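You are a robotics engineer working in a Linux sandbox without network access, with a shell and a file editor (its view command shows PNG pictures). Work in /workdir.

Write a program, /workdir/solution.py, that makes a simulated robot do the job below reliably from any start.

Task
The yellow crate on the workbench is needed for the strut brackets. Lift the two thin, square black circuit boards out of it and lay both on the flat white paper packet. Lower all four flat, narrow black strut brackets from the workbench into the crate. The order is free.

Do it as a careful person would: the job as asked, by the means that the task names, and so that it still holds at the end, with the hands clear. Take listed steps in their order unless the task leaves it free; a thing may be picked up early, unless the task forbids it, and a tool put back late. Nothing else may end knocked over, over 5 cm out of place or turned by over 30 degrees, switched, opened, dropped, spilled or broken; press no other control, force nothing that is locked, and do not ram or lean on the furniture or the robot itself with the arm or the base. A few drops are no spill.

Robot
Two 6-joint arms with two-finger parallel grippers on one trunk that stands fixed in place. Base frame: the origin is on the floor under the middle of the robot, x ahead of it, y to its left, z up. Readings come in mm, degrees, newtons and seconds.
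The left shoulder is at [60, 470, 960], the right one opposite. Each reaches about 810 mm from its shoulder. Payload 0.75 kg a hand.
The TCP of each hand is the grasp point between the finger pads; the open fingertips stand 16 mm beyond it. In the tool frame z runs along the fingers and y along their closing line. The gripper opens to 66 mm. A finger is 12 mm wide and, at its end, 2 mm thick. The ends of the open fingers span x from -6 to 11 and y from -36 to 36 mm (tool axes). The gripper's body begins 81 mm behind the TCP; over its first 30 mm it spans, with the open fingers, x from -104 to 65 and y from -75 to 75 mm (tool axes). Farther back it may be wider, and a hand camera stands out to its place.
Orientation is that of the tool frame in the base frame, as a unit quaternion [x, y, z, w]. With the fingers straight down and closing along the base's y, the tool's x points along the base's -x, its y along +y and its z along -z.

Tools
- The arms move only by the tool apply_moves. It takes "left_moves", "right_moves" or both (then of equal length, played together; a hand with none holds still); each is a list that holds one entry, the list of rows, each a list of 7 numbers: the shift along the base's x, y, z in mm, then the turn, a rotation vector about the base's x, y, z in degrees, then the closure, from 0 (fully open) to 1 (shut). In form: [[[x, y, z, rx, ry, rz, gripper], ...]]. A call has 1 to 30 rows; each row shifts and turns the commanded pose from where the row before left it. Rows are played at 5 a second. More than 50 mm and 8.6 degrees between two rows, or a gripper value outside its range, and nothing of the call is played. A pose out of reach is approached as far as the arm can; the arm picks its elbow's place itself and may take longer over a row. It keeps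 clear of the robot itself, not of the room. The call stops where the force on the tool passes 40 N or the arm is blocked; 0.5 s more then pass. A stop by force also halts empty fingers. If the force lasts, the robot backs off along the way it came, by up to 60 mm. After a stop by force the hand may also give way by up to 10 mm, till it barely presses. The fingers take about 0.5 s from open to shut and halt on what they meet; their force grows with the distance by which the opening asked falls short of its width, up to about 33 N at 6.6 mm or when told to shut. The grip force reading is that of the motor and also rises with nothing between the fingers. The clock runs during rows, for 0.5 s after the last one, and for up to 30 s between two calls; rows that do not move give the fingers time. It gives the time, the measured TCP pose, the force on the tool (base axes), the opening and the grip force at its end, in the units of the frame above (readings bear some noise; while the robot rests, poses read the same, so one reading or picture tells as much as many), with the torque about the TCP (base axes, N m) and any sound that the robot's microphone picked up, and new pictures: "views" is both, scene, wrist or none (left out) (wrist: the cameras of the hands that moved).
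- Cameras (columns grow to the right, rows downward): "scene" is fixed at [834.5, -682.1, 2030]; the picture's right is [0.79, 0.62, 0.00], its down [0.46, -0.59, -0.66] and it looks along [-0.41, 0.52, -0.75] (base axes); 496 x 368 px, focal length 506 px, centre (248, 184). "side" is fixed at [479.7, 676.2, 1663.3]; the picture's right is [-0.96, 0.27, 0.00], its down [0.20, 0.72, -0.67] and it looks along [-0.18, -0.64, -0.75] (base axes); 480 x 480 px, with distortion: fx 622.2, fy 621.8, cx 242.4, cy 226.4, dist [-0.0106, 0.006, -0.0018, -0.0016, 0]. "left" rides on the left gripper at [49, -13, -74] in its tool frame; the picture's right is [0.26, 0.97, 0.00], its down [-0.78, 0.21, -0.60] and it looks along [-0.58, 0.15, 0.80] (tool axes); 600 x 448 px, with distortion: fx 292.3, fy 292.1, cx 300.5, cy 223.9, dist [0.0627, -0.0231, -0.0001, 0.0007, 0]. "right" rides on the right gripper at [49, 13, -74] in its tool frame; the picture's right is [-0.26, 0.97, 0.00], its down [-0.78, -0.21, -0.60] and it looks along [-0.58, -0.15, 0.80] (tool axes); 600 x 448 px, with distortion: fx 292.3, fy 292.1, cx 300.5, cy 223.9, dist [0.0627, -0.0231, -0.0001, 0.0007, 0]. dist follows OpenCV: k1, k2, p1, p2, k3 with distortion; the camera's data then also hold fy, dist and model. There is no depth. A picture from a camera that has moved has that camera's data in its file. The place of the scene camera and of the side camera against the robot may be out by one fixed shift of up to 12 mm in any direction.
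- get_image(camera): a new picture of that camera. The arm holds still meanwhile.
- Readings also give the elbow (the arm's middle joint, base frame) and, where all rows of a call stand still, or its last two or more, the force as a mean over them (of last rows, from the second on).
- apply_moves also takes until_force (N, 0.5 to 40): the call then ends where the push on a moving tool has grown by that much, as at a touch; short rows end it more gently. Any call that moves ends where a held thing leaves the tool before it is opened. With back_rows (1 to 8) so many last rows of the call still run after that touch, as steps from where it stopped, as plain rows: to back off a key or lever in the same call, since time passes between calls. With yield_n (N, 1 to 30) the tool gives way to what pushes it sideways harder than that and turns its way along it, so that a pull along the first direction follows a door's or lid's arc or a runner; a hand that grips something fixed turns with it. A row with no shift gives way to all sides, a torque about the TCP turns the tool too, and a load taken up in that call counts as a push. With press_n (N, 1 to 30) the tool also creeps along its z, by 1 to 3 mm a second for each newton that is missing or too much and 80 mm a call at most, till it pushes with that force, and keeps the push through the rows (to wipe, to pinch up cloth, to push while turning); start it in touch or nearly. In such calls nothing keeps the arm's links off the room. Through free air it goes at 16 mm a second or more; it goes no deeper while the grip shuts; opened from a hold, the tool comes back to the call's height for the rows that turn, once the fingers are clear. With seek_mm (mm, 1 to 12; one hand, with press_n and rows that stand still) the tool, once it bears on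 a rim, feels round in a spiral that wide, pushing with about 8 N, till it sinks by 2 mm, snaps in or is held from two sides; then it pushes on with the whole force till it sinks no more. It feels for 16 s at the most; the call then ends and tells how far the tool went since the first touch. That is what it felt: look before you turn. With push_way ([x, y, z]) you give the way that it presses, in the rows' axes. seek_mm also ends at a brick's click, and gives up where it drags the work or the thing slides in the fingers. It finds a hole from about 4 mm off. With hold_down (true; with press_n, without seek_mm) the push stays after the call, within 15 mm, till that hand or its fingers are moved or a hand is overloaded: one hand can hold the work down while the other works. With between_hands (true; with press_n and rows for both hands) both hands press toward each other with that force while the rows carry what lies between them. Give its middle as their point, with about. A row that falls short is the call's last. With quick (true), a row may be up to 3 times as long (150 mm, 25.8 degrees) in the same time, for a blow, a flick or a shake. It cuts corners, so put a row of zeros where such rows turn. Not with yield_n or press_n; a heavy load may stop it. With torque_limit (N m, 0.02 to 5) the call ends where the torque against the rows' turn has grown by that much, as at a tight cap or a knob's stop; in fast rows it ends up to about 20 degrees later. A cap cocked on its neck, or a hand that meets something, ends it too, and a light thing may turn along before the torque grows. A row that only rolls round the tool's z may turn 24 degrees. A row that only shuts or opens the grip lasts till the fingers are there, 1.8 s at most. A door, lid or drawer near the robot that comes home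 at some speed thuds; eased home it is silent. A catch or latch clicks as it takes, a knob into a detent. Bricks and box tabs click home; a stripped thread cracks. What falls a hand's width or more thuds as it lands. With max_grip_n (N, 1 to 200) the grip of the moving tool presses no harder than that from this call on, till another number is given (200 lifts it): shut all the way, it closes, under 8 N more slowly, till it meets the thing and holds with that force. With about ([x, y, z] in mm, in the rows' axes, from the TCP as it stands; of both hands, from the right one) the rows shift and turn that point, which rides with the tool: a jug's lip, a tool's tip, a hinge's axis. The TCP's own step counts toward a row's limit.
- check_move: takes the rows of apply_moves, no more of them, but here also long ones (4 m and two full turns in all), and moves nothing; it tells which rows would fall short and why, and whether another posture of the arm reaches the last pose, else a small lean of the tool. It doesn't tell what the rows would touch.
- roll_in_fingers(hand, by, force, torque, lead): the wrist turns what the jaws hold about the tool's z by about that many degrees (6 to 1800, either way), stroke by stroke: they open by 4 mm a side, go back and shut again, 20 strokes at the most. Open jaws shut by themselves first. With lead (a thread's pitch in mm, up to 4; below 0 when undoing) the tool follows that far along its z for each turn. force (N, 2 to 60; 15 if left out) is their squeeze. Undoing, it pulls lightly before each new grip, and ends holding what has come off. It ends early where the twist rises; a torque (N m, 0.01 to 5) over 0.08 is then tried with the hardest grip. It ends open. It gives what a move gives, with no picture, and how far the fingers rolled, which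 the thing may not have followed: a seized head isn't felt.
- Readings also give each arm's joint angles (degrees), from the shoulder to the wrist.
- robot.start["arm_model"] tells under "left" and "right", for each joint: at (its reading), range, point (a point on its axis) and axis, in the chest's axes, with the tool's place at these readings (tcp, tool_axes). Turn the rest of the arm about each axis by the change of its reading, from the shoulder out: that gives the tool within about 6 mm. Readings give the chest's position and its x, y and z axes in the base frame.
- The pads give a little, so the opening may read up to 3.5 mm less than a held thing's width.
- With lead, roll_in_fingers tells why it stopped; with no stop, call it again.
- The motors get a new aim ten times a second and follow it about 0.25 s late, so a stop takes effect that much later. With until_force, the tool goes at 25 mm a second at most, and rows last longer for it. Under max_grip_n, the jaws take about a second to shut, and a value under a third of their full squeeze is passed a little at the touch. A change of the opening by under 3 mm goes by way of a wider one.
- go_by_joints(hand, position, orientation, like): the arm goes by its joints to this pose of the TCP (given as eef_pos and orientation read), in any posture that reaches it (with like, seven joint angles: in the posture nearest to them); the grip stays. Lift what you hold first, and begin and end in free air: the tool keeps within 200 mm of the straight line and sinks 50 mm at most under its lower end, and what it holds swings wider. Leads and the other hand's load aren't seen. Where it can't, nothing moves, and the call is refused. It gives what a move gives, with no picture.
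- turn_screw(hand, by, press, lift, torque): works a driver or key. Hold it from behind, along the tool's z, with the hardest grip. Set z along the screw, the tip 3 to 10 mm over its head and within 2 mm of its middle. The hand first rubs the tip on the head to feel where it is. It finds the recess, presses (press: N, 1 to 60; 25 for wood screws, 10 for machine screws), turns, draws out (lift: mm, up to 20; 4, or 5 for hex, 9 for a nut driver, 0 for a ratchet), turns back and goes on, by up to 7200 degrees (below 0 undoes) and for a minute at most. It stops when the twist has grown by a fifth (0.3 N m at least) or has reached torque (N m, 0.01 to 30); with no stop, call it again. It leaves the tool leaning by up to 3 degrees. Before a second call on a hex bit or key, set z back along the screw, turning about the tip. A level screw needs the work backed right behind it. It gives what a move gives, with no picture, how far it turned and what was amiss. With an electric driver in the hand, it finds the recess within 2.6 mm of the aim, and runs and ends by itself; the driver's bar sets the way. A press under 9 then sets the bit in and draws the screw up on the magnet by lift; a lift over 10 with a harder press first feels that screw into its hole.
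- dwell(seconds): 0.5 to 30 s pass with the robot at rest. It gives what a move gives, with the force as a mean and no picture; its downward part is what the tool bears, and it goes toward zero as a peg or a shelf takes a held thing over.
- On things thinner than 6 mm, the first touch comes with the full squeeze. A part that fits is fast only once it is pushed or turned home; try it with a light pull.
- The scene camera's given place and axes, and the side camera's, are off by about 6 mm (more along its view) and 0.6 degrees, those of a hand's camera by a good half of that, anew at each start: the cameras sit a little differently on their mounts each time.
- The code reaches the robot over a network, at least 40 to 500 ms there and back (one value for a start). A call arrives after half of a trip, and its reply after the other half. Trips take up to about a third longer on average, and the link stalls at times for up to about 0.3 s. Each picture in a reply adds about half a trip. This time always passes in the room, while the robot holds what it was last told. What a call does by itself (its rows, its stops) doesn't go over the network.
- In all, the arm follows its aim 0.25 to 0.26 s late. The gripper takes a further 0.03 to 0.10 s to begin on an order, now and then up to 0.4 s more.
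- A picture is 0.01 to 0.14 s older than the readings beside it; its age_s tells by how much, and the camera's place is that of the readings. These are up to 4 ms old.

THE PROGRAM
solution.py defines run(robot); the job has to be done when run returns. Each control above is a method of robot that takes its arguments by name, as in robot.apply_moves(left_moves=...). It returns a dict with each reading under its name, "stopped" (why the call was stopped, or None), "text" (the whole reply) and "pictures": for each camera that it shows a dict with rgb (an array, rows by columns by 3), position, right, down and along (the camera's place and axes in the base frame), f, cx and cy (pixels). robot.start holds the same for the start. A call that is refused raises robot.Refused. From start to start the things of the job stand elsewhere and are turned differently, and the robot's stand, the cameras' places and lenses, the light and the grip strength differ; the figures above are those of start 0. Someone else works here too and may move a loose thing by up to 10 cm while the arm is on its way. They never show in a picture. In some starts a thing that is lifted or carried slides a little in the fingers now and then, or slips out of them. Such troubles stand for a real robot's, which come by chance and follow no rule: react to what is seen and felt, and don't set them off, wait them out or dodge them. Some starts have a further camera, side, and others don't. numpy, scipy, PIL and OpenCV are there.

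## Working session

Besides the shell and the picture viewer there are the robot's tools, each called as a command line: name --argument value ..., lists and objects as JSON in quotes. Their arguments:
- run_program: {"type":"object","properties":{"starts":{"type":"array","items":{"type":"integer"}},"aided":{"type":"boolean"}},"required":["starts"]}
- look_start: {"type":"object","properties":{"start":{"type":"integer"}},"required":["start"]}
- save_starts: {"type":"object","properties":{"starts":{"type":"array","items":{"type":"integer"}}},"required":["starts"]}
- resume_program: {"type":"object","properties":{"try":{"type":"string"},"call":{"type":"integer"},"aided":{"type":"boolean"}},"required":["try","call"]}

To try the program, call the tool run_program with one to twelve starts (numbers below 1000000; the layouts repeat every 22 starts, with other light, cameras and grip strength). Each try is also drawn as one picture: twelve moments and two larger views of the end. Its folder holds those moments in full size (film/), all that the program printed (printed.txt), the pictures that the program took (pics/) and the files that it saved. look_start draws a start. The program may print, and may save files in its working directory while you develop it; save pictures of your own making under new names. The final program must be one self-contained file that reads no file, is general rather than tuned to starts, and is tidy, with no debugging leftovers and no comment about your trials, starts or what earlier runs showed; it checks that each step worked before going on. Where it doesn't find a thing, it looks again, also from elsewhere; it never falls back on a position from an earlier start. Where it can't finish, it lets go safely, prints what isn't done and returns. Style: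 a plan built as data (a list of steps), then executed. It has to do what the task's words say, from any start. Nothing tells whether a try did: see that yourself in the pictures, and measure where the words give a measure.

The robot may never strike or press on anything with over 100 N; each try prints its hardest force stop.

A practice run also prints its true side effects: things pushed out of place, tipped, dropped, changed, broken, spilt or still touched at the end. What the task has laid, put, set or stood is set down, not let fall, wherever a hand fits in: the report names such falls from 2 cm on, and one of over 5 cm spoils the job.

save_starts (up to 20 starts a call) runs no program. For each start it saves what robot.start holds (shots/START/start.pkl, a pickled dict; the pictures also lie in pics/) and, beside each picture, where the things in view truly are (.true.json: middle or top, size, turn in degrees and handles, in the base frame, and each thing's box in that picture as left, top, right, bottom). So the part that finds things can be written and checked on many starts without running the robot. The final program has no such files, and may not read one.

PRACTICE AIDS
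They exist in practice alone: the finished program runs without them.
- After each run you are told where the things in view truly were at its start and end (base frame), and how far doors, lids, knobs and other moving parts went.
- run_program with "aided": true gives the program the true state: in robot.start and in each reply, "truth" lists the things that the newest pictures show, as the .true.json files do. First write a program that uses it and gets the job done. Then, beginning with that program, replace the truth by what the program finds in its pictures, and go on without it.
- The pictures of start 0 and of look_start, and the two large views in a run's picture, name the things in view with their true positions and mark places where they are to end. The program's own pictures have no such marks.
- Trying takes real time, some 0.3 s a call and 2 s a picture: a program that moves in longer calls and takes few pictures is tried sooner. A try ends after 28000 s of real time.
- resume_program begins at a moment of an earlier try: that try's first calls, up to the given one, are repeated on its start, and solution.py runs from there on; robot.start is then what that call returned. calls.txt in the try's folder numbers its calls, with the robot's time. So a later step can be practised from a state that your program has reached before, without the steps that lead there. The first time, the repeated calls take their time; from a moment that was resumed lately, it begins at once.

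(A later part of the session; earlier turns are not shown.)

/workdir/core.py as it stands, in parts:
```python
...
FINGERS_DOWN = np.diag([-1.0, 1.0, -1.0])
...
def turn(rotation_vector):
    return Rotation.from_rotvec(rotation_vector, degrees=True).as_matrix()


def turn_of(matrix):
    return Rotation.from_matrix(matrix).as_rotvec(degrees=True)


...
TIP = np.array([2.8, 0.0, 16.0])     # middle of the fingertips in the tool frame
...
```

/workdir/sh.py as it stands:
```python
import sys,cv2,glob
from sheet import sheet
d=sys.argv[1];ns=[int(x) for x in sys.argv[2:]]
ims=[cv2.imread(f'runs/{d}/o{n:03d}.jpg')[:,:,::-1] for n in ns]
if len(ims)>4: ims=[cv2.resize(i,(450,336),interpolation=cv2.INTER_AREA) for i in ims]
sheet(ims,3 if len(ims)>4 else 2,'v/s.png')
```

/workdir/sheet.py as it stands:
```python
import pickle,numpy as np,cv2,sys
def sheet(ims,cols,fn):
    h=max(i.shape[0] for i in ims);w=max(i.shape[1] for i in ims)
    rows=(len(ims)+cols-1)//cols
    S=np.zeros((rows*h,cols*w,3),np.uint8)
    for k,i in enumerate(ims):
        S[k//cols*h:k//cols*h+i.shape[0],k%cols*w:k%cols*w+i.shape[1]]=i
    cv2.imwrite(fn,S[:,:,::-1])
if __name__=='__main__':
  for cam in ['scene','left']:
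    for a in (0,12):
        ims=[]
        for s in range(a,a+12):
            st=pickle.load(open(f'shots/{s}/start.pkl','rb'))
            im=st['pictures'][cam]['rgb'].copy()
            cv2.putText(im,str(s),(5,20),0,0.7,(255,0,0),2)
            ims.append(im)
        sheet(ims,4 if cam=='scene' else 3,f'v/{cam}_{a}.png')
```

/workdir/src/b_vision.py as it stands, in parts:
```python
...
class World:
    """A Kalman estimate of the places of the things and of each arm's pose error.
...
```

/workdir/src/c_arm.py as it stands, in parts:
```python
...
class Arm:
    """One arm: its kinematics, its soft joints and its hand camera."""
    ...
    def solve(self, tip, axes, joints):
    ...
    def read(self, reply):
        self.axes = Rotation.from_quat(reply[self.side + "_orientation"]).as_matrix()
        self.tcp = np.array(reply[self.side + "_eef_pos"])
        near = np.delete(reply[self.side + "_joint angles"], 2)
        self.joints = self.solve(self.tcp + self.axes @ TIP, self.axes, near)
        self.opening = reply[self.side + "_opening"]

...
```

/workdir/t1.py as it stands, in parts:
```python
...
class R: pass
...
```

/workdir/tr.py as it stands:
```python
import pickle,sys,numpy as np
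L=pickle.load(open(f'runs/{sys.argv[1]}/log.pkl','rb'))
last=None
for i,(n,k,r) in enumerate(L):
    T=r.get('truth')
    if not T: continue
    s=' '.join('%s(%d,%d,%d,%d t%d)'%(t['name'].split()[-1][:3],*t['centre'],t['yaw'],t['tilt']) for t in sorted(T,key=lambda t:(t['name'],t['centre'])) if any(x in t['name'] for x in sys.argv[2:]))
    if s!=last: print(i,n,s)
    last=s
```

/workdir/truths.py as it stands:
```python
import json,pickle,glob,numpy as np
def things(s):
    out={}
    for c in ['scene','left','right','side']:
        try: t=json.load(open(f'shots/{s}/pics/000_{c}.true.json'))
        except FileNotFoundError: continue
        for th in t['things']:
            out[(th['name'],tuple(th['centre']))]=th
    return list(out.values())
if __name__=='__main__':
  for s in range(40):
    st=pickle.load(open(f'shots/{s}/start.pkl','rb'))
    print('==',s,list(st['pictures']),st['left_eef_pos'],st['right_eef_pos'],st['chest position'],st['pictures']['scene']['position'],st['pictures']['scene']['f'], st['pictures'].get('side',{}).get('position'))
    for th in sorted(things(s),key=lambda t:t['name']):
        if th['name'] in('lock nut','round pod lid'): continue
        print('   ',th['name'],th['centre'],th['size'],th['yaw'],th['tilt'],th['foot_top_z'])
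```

```bash
cd /workdir && python3 sh.py 006_start2 3 4 8 10 11 16 22 23 39; python3 tr.py 006_start2 crate board | cut -c1-140; grep -n 'move' runs/006_start2/printed.txt | sed -n '7,14p' | cut -c1-140
```

```text
0 start boa(364,-20,907,-90 t1) boa(415,-20,908,-90 t1) cra(389,-20,936,-90 t1)
23 apply_moves boa(365,-20,906,-89 t1) boa(413,-14,906,-87 t0) cra(388,-15,935,-88 t0)
24 apply_moves boa(366,-18,992,-89 t6) boa(413,-14,906,-87 t0) cra(388,-15,935,-88 t0)
25 apply_moves boa(413,-14,906,-87 t0) boa(560,-193,996,-82 t14) cra(388,-15,935,-88 t0)
27 apply_moves boa(413,-14,906,-87 t0) boa(558,-192,952,-83 t8) cra(388,-15,935,-88 t0)
29 apply_moves boa(413,-14,906,-87 t0) boa(558,-188,923,-83 t6) cra(388,-15,935,-88 t0)
31 apply_moves boa(413,-14,906,-87 t0) boa(557,-188,914,-83 t5) cra(388,-15,935,-88 t0)
32 apply_moves boa(413,-14,906,-87 t0) boa(557,-188,912,-83 t4) cra(388,-15,935,-88 t0)
33 apply_moves boa(413,-14,906,-87 t0) boa(558,-188,912,-83 t5) cra(388,-15,935,-88 t0)
34 apply_moves boa(413,-14,906,-87 t0) boa(558,-188,907,-83 t0) cra(388,-15,935,-88 t0)
47 apply_moves boa(413,-15,906,-87 t0) boa(558,-188,907,-83 t0) cra(388,-15,935,-88 t0)
48 apply_moves boa(413,-14,906,-87 t0) boa(558,-188,907,-83 t0) cra(389,-15,935,-88 t0)
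50 apply_moves boa(414,-14,906,-87 t0) boa(558,-188,907,-83 t0) cra(389,-15,935,-87 t0)
51 apply_moves boa(416,-15,997,-85 t9) boa(558,-188,907,-83 t0) cra(389,-15,935,-87 t0)
52 apply_moves boa(558,-188,907,-83 t0) boa(558,-131,989,-74 t11) cra(389,-15,935,-87 t0)
53 get_image boa(558,-188,907,-83 t0) boa(559,-131,988,-74 t11) cra(389,-15,935,-87 t0)
54 apply_moves boa(558,-188,907,-83 t0) boa(560,-132,951,-75 t7) cra(389,-15,935,-87 t0)
56 apply_moves boa(558,-188,907,-83 t0) boa(561,-132,924,-76 t4) cra(389,-15,935,-87 t0)
58 apply_moves boa(558,-188,907,-83 t0) boa(561,-134,922,-76 t2) cra(389,-15,935,-87 t0)
59 apply_moves boa(558,-188,907,-83 t0) boa(561,-132,922,-76 t3) cra(389,-15,935,-87 t0)
60 apply_moves boa(558,-188,907,-83 t0) boa(561,-131,918,-76 t3) cra(389,-15,935,-87 t0)
61 apply_moves boa(558,-188,907,-83 t0) boa(560,-131,908,-76 t2) cra(389,-15,935,-87 t0)
62 apply_moves boa(558,-188,907,-83 t0) boa(560,-131,908,-76 t1) cra(389,-15,935,-87 t0)
63 apply_moves boa(558,-188,907,-83 t0) boa(561,-130,907,-76 t1) cra(389,-15,935,-87 t0)
64 apply_moves boa(558,-188,907,-83 t0) boa(561,-130,907,-76 t0) cra(389,-15,935,-87 t0)
95 apply_moves boa(558,-188,907,-83 t0) boa(561,-130,907,-76 t0) cra(389,-17,935,-88 t0)
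30:[16 27s]   move 3 [370.3 -21.6 919.1   0.6   4.6  -0.1] off [ 0.4  0.1  1.9 -0.2  0.1  0.1]
35:[24 36s]   move 7 [371.9 -20.7 995.    0.5   8.4   5. ] off [ 1.9  1.3 -3.1 -0.3 -0.2 -0.2]
36:[25 39s]   move 1 [ 567.3 -189.4  995.     6.2   17.8    4.7] off [-0.5 -4.3  1.5 -0.2 -0.2  0.3]
38:[27 42s]   move 5 [ 563.8 -190.7  949.9    6.3   12.3    2.3] off [ 0.8 -1.5  0.5 -0.   0.1  0.2]
40:[29 44s]   move 3 [ 566.4 -189.3  921.9    6.3   10.9    1.8] off [-0.8  0.9 -0.2  0.   0.3 -0.1]
45:[35 51s]   move 6 [ 565.2 -188.6  995.     6.3   16.2    4.1] off [ 1.3  0.1 -0.8 -0.  -0.2 -0. ]
48:[37 54s]   move 1 [415.7 -28.2 995.    0.3  17.4   4.5] off [-0.8  0.8 -2.2  0.3 -0.1 -0.2]
51:[40 60s]   move 5 [417.4 -19.  947.9   2.2  14.6   1. ] off [-1.7 -0.2 -0.8  0.1  0.4 -0.1]
```

View /workdir/v/s.png

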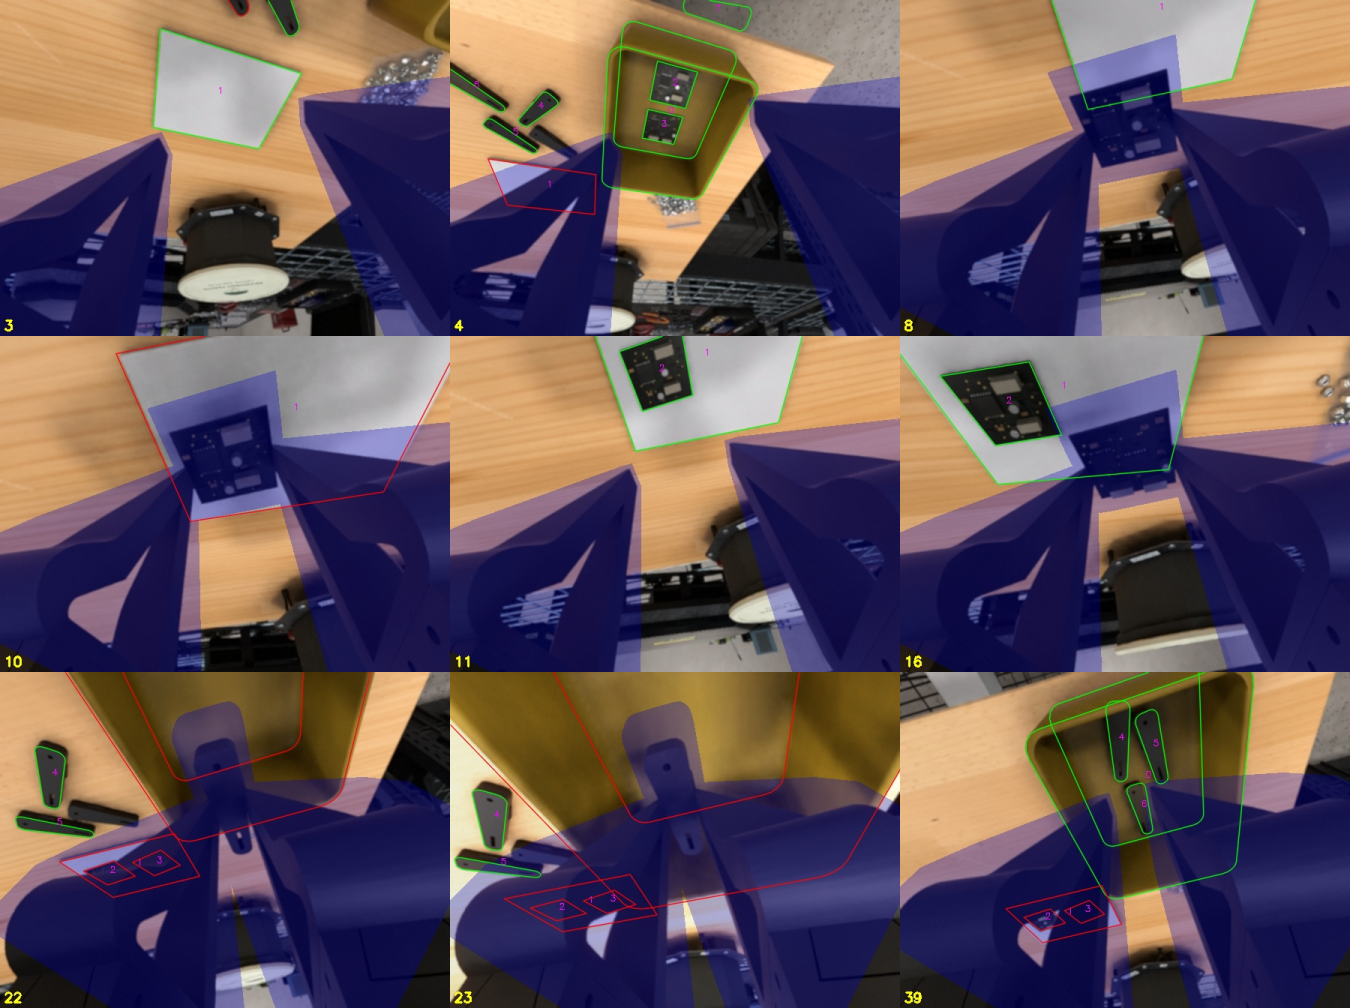

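```bash
cd /workdir && cat > jl.py <<'E'
import pickle,numpy as np,sys
from t1 import *
L=pickle.load(open(f'/workdir/runs/{sys.argv[1]}/log.pkl','rb'));side=sys.argv[2]
want=set()
for x in sys.argv[3:]:
    lo,hi=map(int,x.split('-'));want|=set(range(lo,hi+1))
r=R();r.start=L[0][2];w=World();a=Arm(r,side,w)
tcp,ax=a.tcp,a.axes;prev=a.joints;pz=0
np.set_printoptions(precision=2,suppress=True,linewidth=200)
for i,(n,k,rep) in enumerate(L):
    if n!='apply_moves' or side+'_moves' not in k: continue
    for row in k[side+'_moves'][0]: tcp=tcp+row[:3];ax=turn(row[3:6])@ax
    a.read(rep);q=a.solve(tcp+ax@TIP,ax,a.joints)
    if rep['stopped']: tcp,ax=a.tcp,a.axes
    if i in want: print(i,'lead',(q-a.joints)[[1,2,4]],'moved',(a.joints-prev)[[1,2,4]],'z %.1f cmd %.1f'%(a.tcp[2],tcp[2]),'F',rep[side+'_wrist_force'])
    prev=a.joints
E
python3 jl.py 006_start2 right 16-22 29-33 56-63 139-146
```

```text
16 lead [ 1.11 -1.8   0.91] moved [ 2.27  0.24 -1.35] z 935.3 cmd 934.2 F [-0.8, 0.4, 4.9]
18 lead [ 1.38 -2.14  1.32] moved [ 0.15  0.72 -0.97] z 930.1 cmd 928.2 F [1.4, 4.1, 6.4]
19 lead [ 1.4  -2.38  1.54] moved [ 0.12  1.15 -1.26] z 923.0 cmd 922.2 F [2.2, 2.5, 6.0]
20 lead [ 1.24 -1.97  1.18] moved [ 0.22 -0.05 -0.07] z 921.2 cmd 919.7 F [2.6, 5.2, 8.1]
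21 lead [ 1.36 -1.72  0.92] moved [-0.05  0.11 -0.15] z 921.1 cmd 917.2 F [6.3, 10.9, 13.8]
22 lead [ 1.43 -1.39  0.58] moved [ 0.    0.02 -0.08] z 921.0 cmd 914.6 F [7.0, 13.1, 18.0]
29 lead [ 1.24 -2.42  1.41] moved [ 2.41  1.01 -1.94] z 936.7 cmd 937.5 F [-1.5, -1.9, 4.5]
31 lead [ 1.32 -3.18  1.75] moved [ 1.98 -2.05  2.12] z 927.5 cmd 931.5 F [-23.6, -13.1, -4.4]
32 lead [ 1.2  -2.69  1.29] moved [ 0.15 -0.07  0.01] z 926.3 cmd 929.0 F [-13.5, -7.6, -0.2]
33 lead [ 1.33 -2.49  1.28] moved [-0.09  0.21 -0.43] z 926.2 cmd 926.5 F [-4.2, -1.7, 3.5]
56 lead [ 1.   -2.54  1.33] moved [ 3.74 -2.36  1.73] z 938.0 cmd 942.0 F [-23.1, -16.0, -5.5]
58 lead [ 1.54 -3.73  1.99] moved [ 1.49 -2.67  2.8 ] z 936.2 cmd 941.1 F [-23.1, -16.9, -5.0]
59 lead [ 1.61 -3.78  2.24] moved [ 0.38 -0.8   0.25] z 936.7 cmd 940.9 F [-23.2, -17.7, -5.9]
60 lead [ 1.7  -3.74  2.28] moved [ 0.07  0.79 -0.86] z 931.9 cmd 934.9 F [5.7, 3.2, 5.4]
61 lead [ 1.78 -4.02  2.33] moved [-0.04  1.31 -1.12] z 925.3 cmd 929.1 F [-13.8, -10.7, -1.9]
62 lead [ 1.81 -3.64  1.82] moved [-0.01  0.05  0.06] z 925.0 cmd 926.6 F [-20.2, -15.4, -2.5]
63 lead [ 1.56 -2.75  1.28] moved [ 0.29 -0.49  0.09] z 924.8 cmd 924.1 F [-10.8, -8.5, 3.7]
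139 lead [ 1.28 -2.79  1.47] moved [  7.72 -12.54   1.6 ] z 1007.4 cmd 1010.3 F [-14.3, -21.2, -8.2]
141 lead [ 1.36 -2.15  1.38] moved [ 4.38  0.49 -0.25] z 964.6 cmd 963.3 F [1.7, 2.7, 6.9]
143 lead [ 1.35 -2.92  1.45] moved [ 3.46 -1.34  0.92] z 939.7 cmd 942.1 F [-15.1, -22.3, -5.6]
145 lead [ 1.09 -1.58  0.4 ] moved [ 0.32 -0.3  -0.09] z 938.2 cmd 936.1 F [-0.8, -2.4, 4.3]
146 lead [ 1.11 -1.68  0.61] moved [-0.02  0.1  -0.2 ] z 937.8 cmd 936.1 F [-2.9, -2.1, -1.7]
```

```bash
cd /workdir && cat > t6.py <<'E'
from t1 import *
np.set_printoptions(precision=2,suppress=True,linewidth=200)
for s in (2,3,4,6,7,8,9,10,12,15,24,30):
    st=pickle.load(open(f'shots/{s}/start.pkl','rb'));r=R();r.start=st;w=World()
    a=Arm(r,'left',w);b=Arm(r,'right',w)
    z=1160 if a.tcp[2]<1165 else 1180
    q=a.solve(np.array([300,470,z])+FINGERS_DOWN@TIP,FINGERS_DOWN,a.joints)
    print(s,'L',a.tcp,'lead',q-a.joints,'| R',b.tcp,turn_of(FINGERS_DOWN@b.axes.T))
L=pickle.load(open(f'/workdir/runs/006_start2/log.pkl','rb'))
r=R();r.start=L[0][2];a=Arm(r,'right',World())
for i in (3,16,29,56,143):
    a.read(L[i][2]);print(i,a.joints-np.delete(L[i][2]['right_joint angles'],2))
E
python3 t6.py
cat > solution.py <<'E'
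import numpy as np
def run(robot):
    print(robot.start['right_eef_pos'],robot.start['right_orientation'])
    for row in ([0,0,0,0,0,0,0],[1500,0,0,0,0,0,0],[0,0,1500,0,0,0,0],[0,0,0,0,0,175,0]):
        r=robot.check_move(right_moves=[[row]])
        print({k:v for k,v in r.items() if k!='pictures'})
E
```

```text
2 L [ 300.5  469.9 1157.6] lead [-0.02 -0.23 -0.29  0.    0.06  0.09] | R [ 269.2 -230.4 1157.8] [ 0.34 -0.34  0.  ]
3 L [ 300.5  469.5 1175.1] lead [-0.12  0.06 -1.06 -0.    0.66 -0.23] | R [ 273.7 -225.3 1177.9] [ 0.46 -0.23 -0.11]
4 L [ 300.2  470.4 1158. ] lead [ 0.09 -0.2  -0.23  0.   -0.02  0.21] | R [ 279.8 -217.3 1182.1] [ 0.46 -0.34  0.  ]
6 L [ 300.3  470.7 1158.4] lead [ 0.16 -0.17 -0.18  0.    0.01  0.17] | R [ 315.5 -275.5 1157.8] [ 0.34 -0.34  0.  ]
7 L [ 300.6  469.7 1157.9] lead [-0.16 -0.27 -0.2   0.12  0.01 -0.13] | R [ 293.3 -199.5 1156.5] [ 0.46 -0.34 -0.11]
8 L [ 300.3  469.9 1157.6] lead [-0.12 -0.2  -0.32  0.12  0.06 -0.19] | R [ 259.4 -130.1 1156.7] [ 0.57 -0.34  0.  ]
9 L [ 300.   470.2 1158.1] lead [ 0.14 -0.1  -0.3  -0.12  0.06  0.1 ] | R [ 267.3 -232.3 1157.3] [ 0.23 -0.34  0.11]
10 L [ 300.4  470.2 1158.5] lead [ 0.14 -0.2  -0.14 -0.12 -0.01  0.1 ] | R [ 312.3 -279.  1157.4] [ 0.46 -0.23  0.  ]
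12 L [ 300.4  470.  1158. ] lead [ 0.   -0.17 -0.26 -0.    0.09 -0.11] | R [ 298.8 -190.3 1156.8] [ 0.46 -0.34  0.  ]
15 L [ 300.1  470.1 1157.8] lead [ 0.02 -0.1  -0.36  0.    0.12 -0.09] | R [ 272.8 -317.5 1157.7] [ 0.34 -0.34  0.  ]
24 L [ 300.3  470.  1157.4] lead [-0.   -0.18 -0.37  0.    0.09  0.11] | R [ 302.2 -185.6 1157.1] [ 0.34 -0.34  0.  ]
30 L [ 300.3  470.1 1157.6] lead [-0.07 -0.2  -0.32  0.12  0.06 -0.15] | R [ 260.8 -126.8 1157.1] [ 0.46 -0.23  0.  ]
3 [ 0.07  0.03 -0.08 -0.03  0.04  0.07]
16 [ 0.03  0.02 -0.15  0.04  0.01  0.01]
29 [-0.01 -0.01 -0.11 -0.    0.05  0.01]
56 [ 0.01  0.02 -0.07  0.01  0.11 -0.11]
143 [ 0.02 -0.03  0.06  0.11  0.04  0.02]
```

run_program --starts '[2]' --aided true

```text
start 2: the program ran to its end; ended at 0 s after 4 calls; force stops 0; side effects: none; picture: runs/007_start2/film.png
truly, at the start (base frame, mm): square sensor board middle [364.0, -20.0, 907.0], turned -90.0 degrees; white packet middle [566.0, -156.0, 902.0], turned -179.0 degrees; square sensor board middle [415.0, -20.0, 908.0], turned -90.0 degrees; strut bracket middle [427.0, -153.0, 904.0], turned 141.0 degrees; yellow crate middle [389.0, -20.0, 936.0], turned -90.0 degrees; strut bracket middle [472.0, -140.0, 904.0], turned -126.0 degrees; strut bracket middle [470.0, -183.0, 904.0], turned -127.0 degrees; strut bracket middle [419.0, -206.0, 904.0], turned -124.0 degrees
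truly, at the end (base frame, mm): square sensor board middle [364.0, -20.0, 907.0], turned -90.0 degrees; white packet middle [566.0, -156.0, 902.0], turned -179.0 degrees; square sensor board middle [415.0, -20.0, 908.0], turned -90.0 degrees; strut bracket middle [427.0, -153.0, 904.0], turned 141.0 degrees; yellow crate middle [389.0, -20.0, 936.0], turned -90.0 degrees; strut bracket middle [472.0, -140.0, 904.0], turned -126.0 degrees; strut bracket middle [470.0, -183.0, 904.0], turned -127.0 degrees; strut bracket middle [419.0, -206.0, 904.0], turned -124.0 degrees
428.0 mm and 0.0 degrees; no clear posture reaches the last pose from here)', 'truth': [{'name': 'square sensor board', 'centre': [364.0, -20.0, 907.0], 'size': [40.0, 40.0, 4.0], 'yaw': -90.0, 'tilt': 1, 'foot_top_z': [904.0, 910.0]}, {'name': 'white packet', 'centre': [566.0, -156.0, 902.0], 'size': [100.0, 130.0, 5.0], 'yaw': -179.0, 'tilt': 0, 'foot_top_z': [900.0, 905.0]}, {'name': 'square sensor board', 'centre': [415.0, -20.0, 908.0], 'size': [40.0, 40.0, 4.0], 'yaw': -90.0, 'tilt': 1, 'foot_top_z': [905.0, 910.0]}, {'name': 'strut bracket', 'centre': [427.0, -153.0, 904.0], 'size': [56.0, 16.0, 9.0], 'yaw': 141.0, 'tilt': 0, 'foot_top_z': [900.0, 909.0]}, {'name': 'yellow crate', 'centre': [389.0, -20.0, 936.0], 'size': [110.0, 140.0, 70.0], 'yaw': -90.0, 'tilt': 1, 'foot_top_z': [900.0, 972.0]}, {'name': 'strut bracket', 'centre': [472.0, -140.0, 904.0], 'size': [56.0, 16.0, 9.0], 'yaw': -126.0, 'tilt': 0, 'foot_top_z': [900.0, 909.0]}, {'name': 'strut bracket', 'centre': [470.0, -183.0, 904.0], 'size': [56.0, 16.0, 9.0], 'yaw': -127.0, 'tilt': 0, 'foot_top_z': [900.0, 909.0]}, {'name': 'strut bracket', 'centre': [419.0, -206.0, 904.0], 'size': [56.0, 16.0, 9.0], 'yaw': -124.0, 'tilt': 0, 'foot_top_z':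 [900.0, 909.0]}]}
{'stopped': None, 'text': 'every row is in reach', 'every row is in reach': '', 'truth': [{'name': 'square sensor board', 'centre': [364.0, -20.0, 907.0], 'size': [40.0, 40.0, 4.0], 'yaw': -90.0, 'tilt': 1, 'foot_top_z': [904.0, 910.0]}, {'name': 'white packet', 'centre': [566.0, -156.0, 902.0], 'size': [100.0, 130.0, 5.0], 'yaw': -179.0, 'tilt': 0, 'foot_top_z': [900.0, 905.0]}, {'name': 'square sensor board', 'centre': [415.0, -20.0, 908.0], 'size': [40.0, 40.0, 4.0], 'yaw': -90.0, 'tilt': 1, 'foot_top_z': [905.0, 910.0]}, {'name': 'strut bracket', 'centre': [427.0, -153.0, 904.0], 'size': [56.0, 16.0, 9.0], 'yaw': 141.0, 'tilt': 0, 'foot_top_z': [900.0, 909.0]}, {'name': 'yellow crate', 'centre': [389.0, -20.0, 936.0], 'size': [110.0, 140.0, 70.0], 'yaw': -90.0, 'tilt': 1, 'foot_top_z': [900.0, 972.0]}, {'name': 'strut bracket', 'centre': [472.0, -140.0, 904.0], 'size': [56.0, 16.0, 9.0], 'yaw': -126.0, 'tilt': 0, 'foot_top_z': [900.0, 909.0]}, {'name': 'strut bracket', 'centre': [470.0, -183.0, 904.0], 'size': [56.0, 16.0, 9.0], 'yaw': -127.0, 'tilt': 0, 'foot_top_z': [900.0, 909.0]}, {'name': 'strut bracket', 'centre': [419.0, -206.0, 904.0], 'size': [56.0, 16.0, 9.0], 'yaw': -124.0, 'tilt': 0, 'foot_top_z': [900.0, 909.0]}]}
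```

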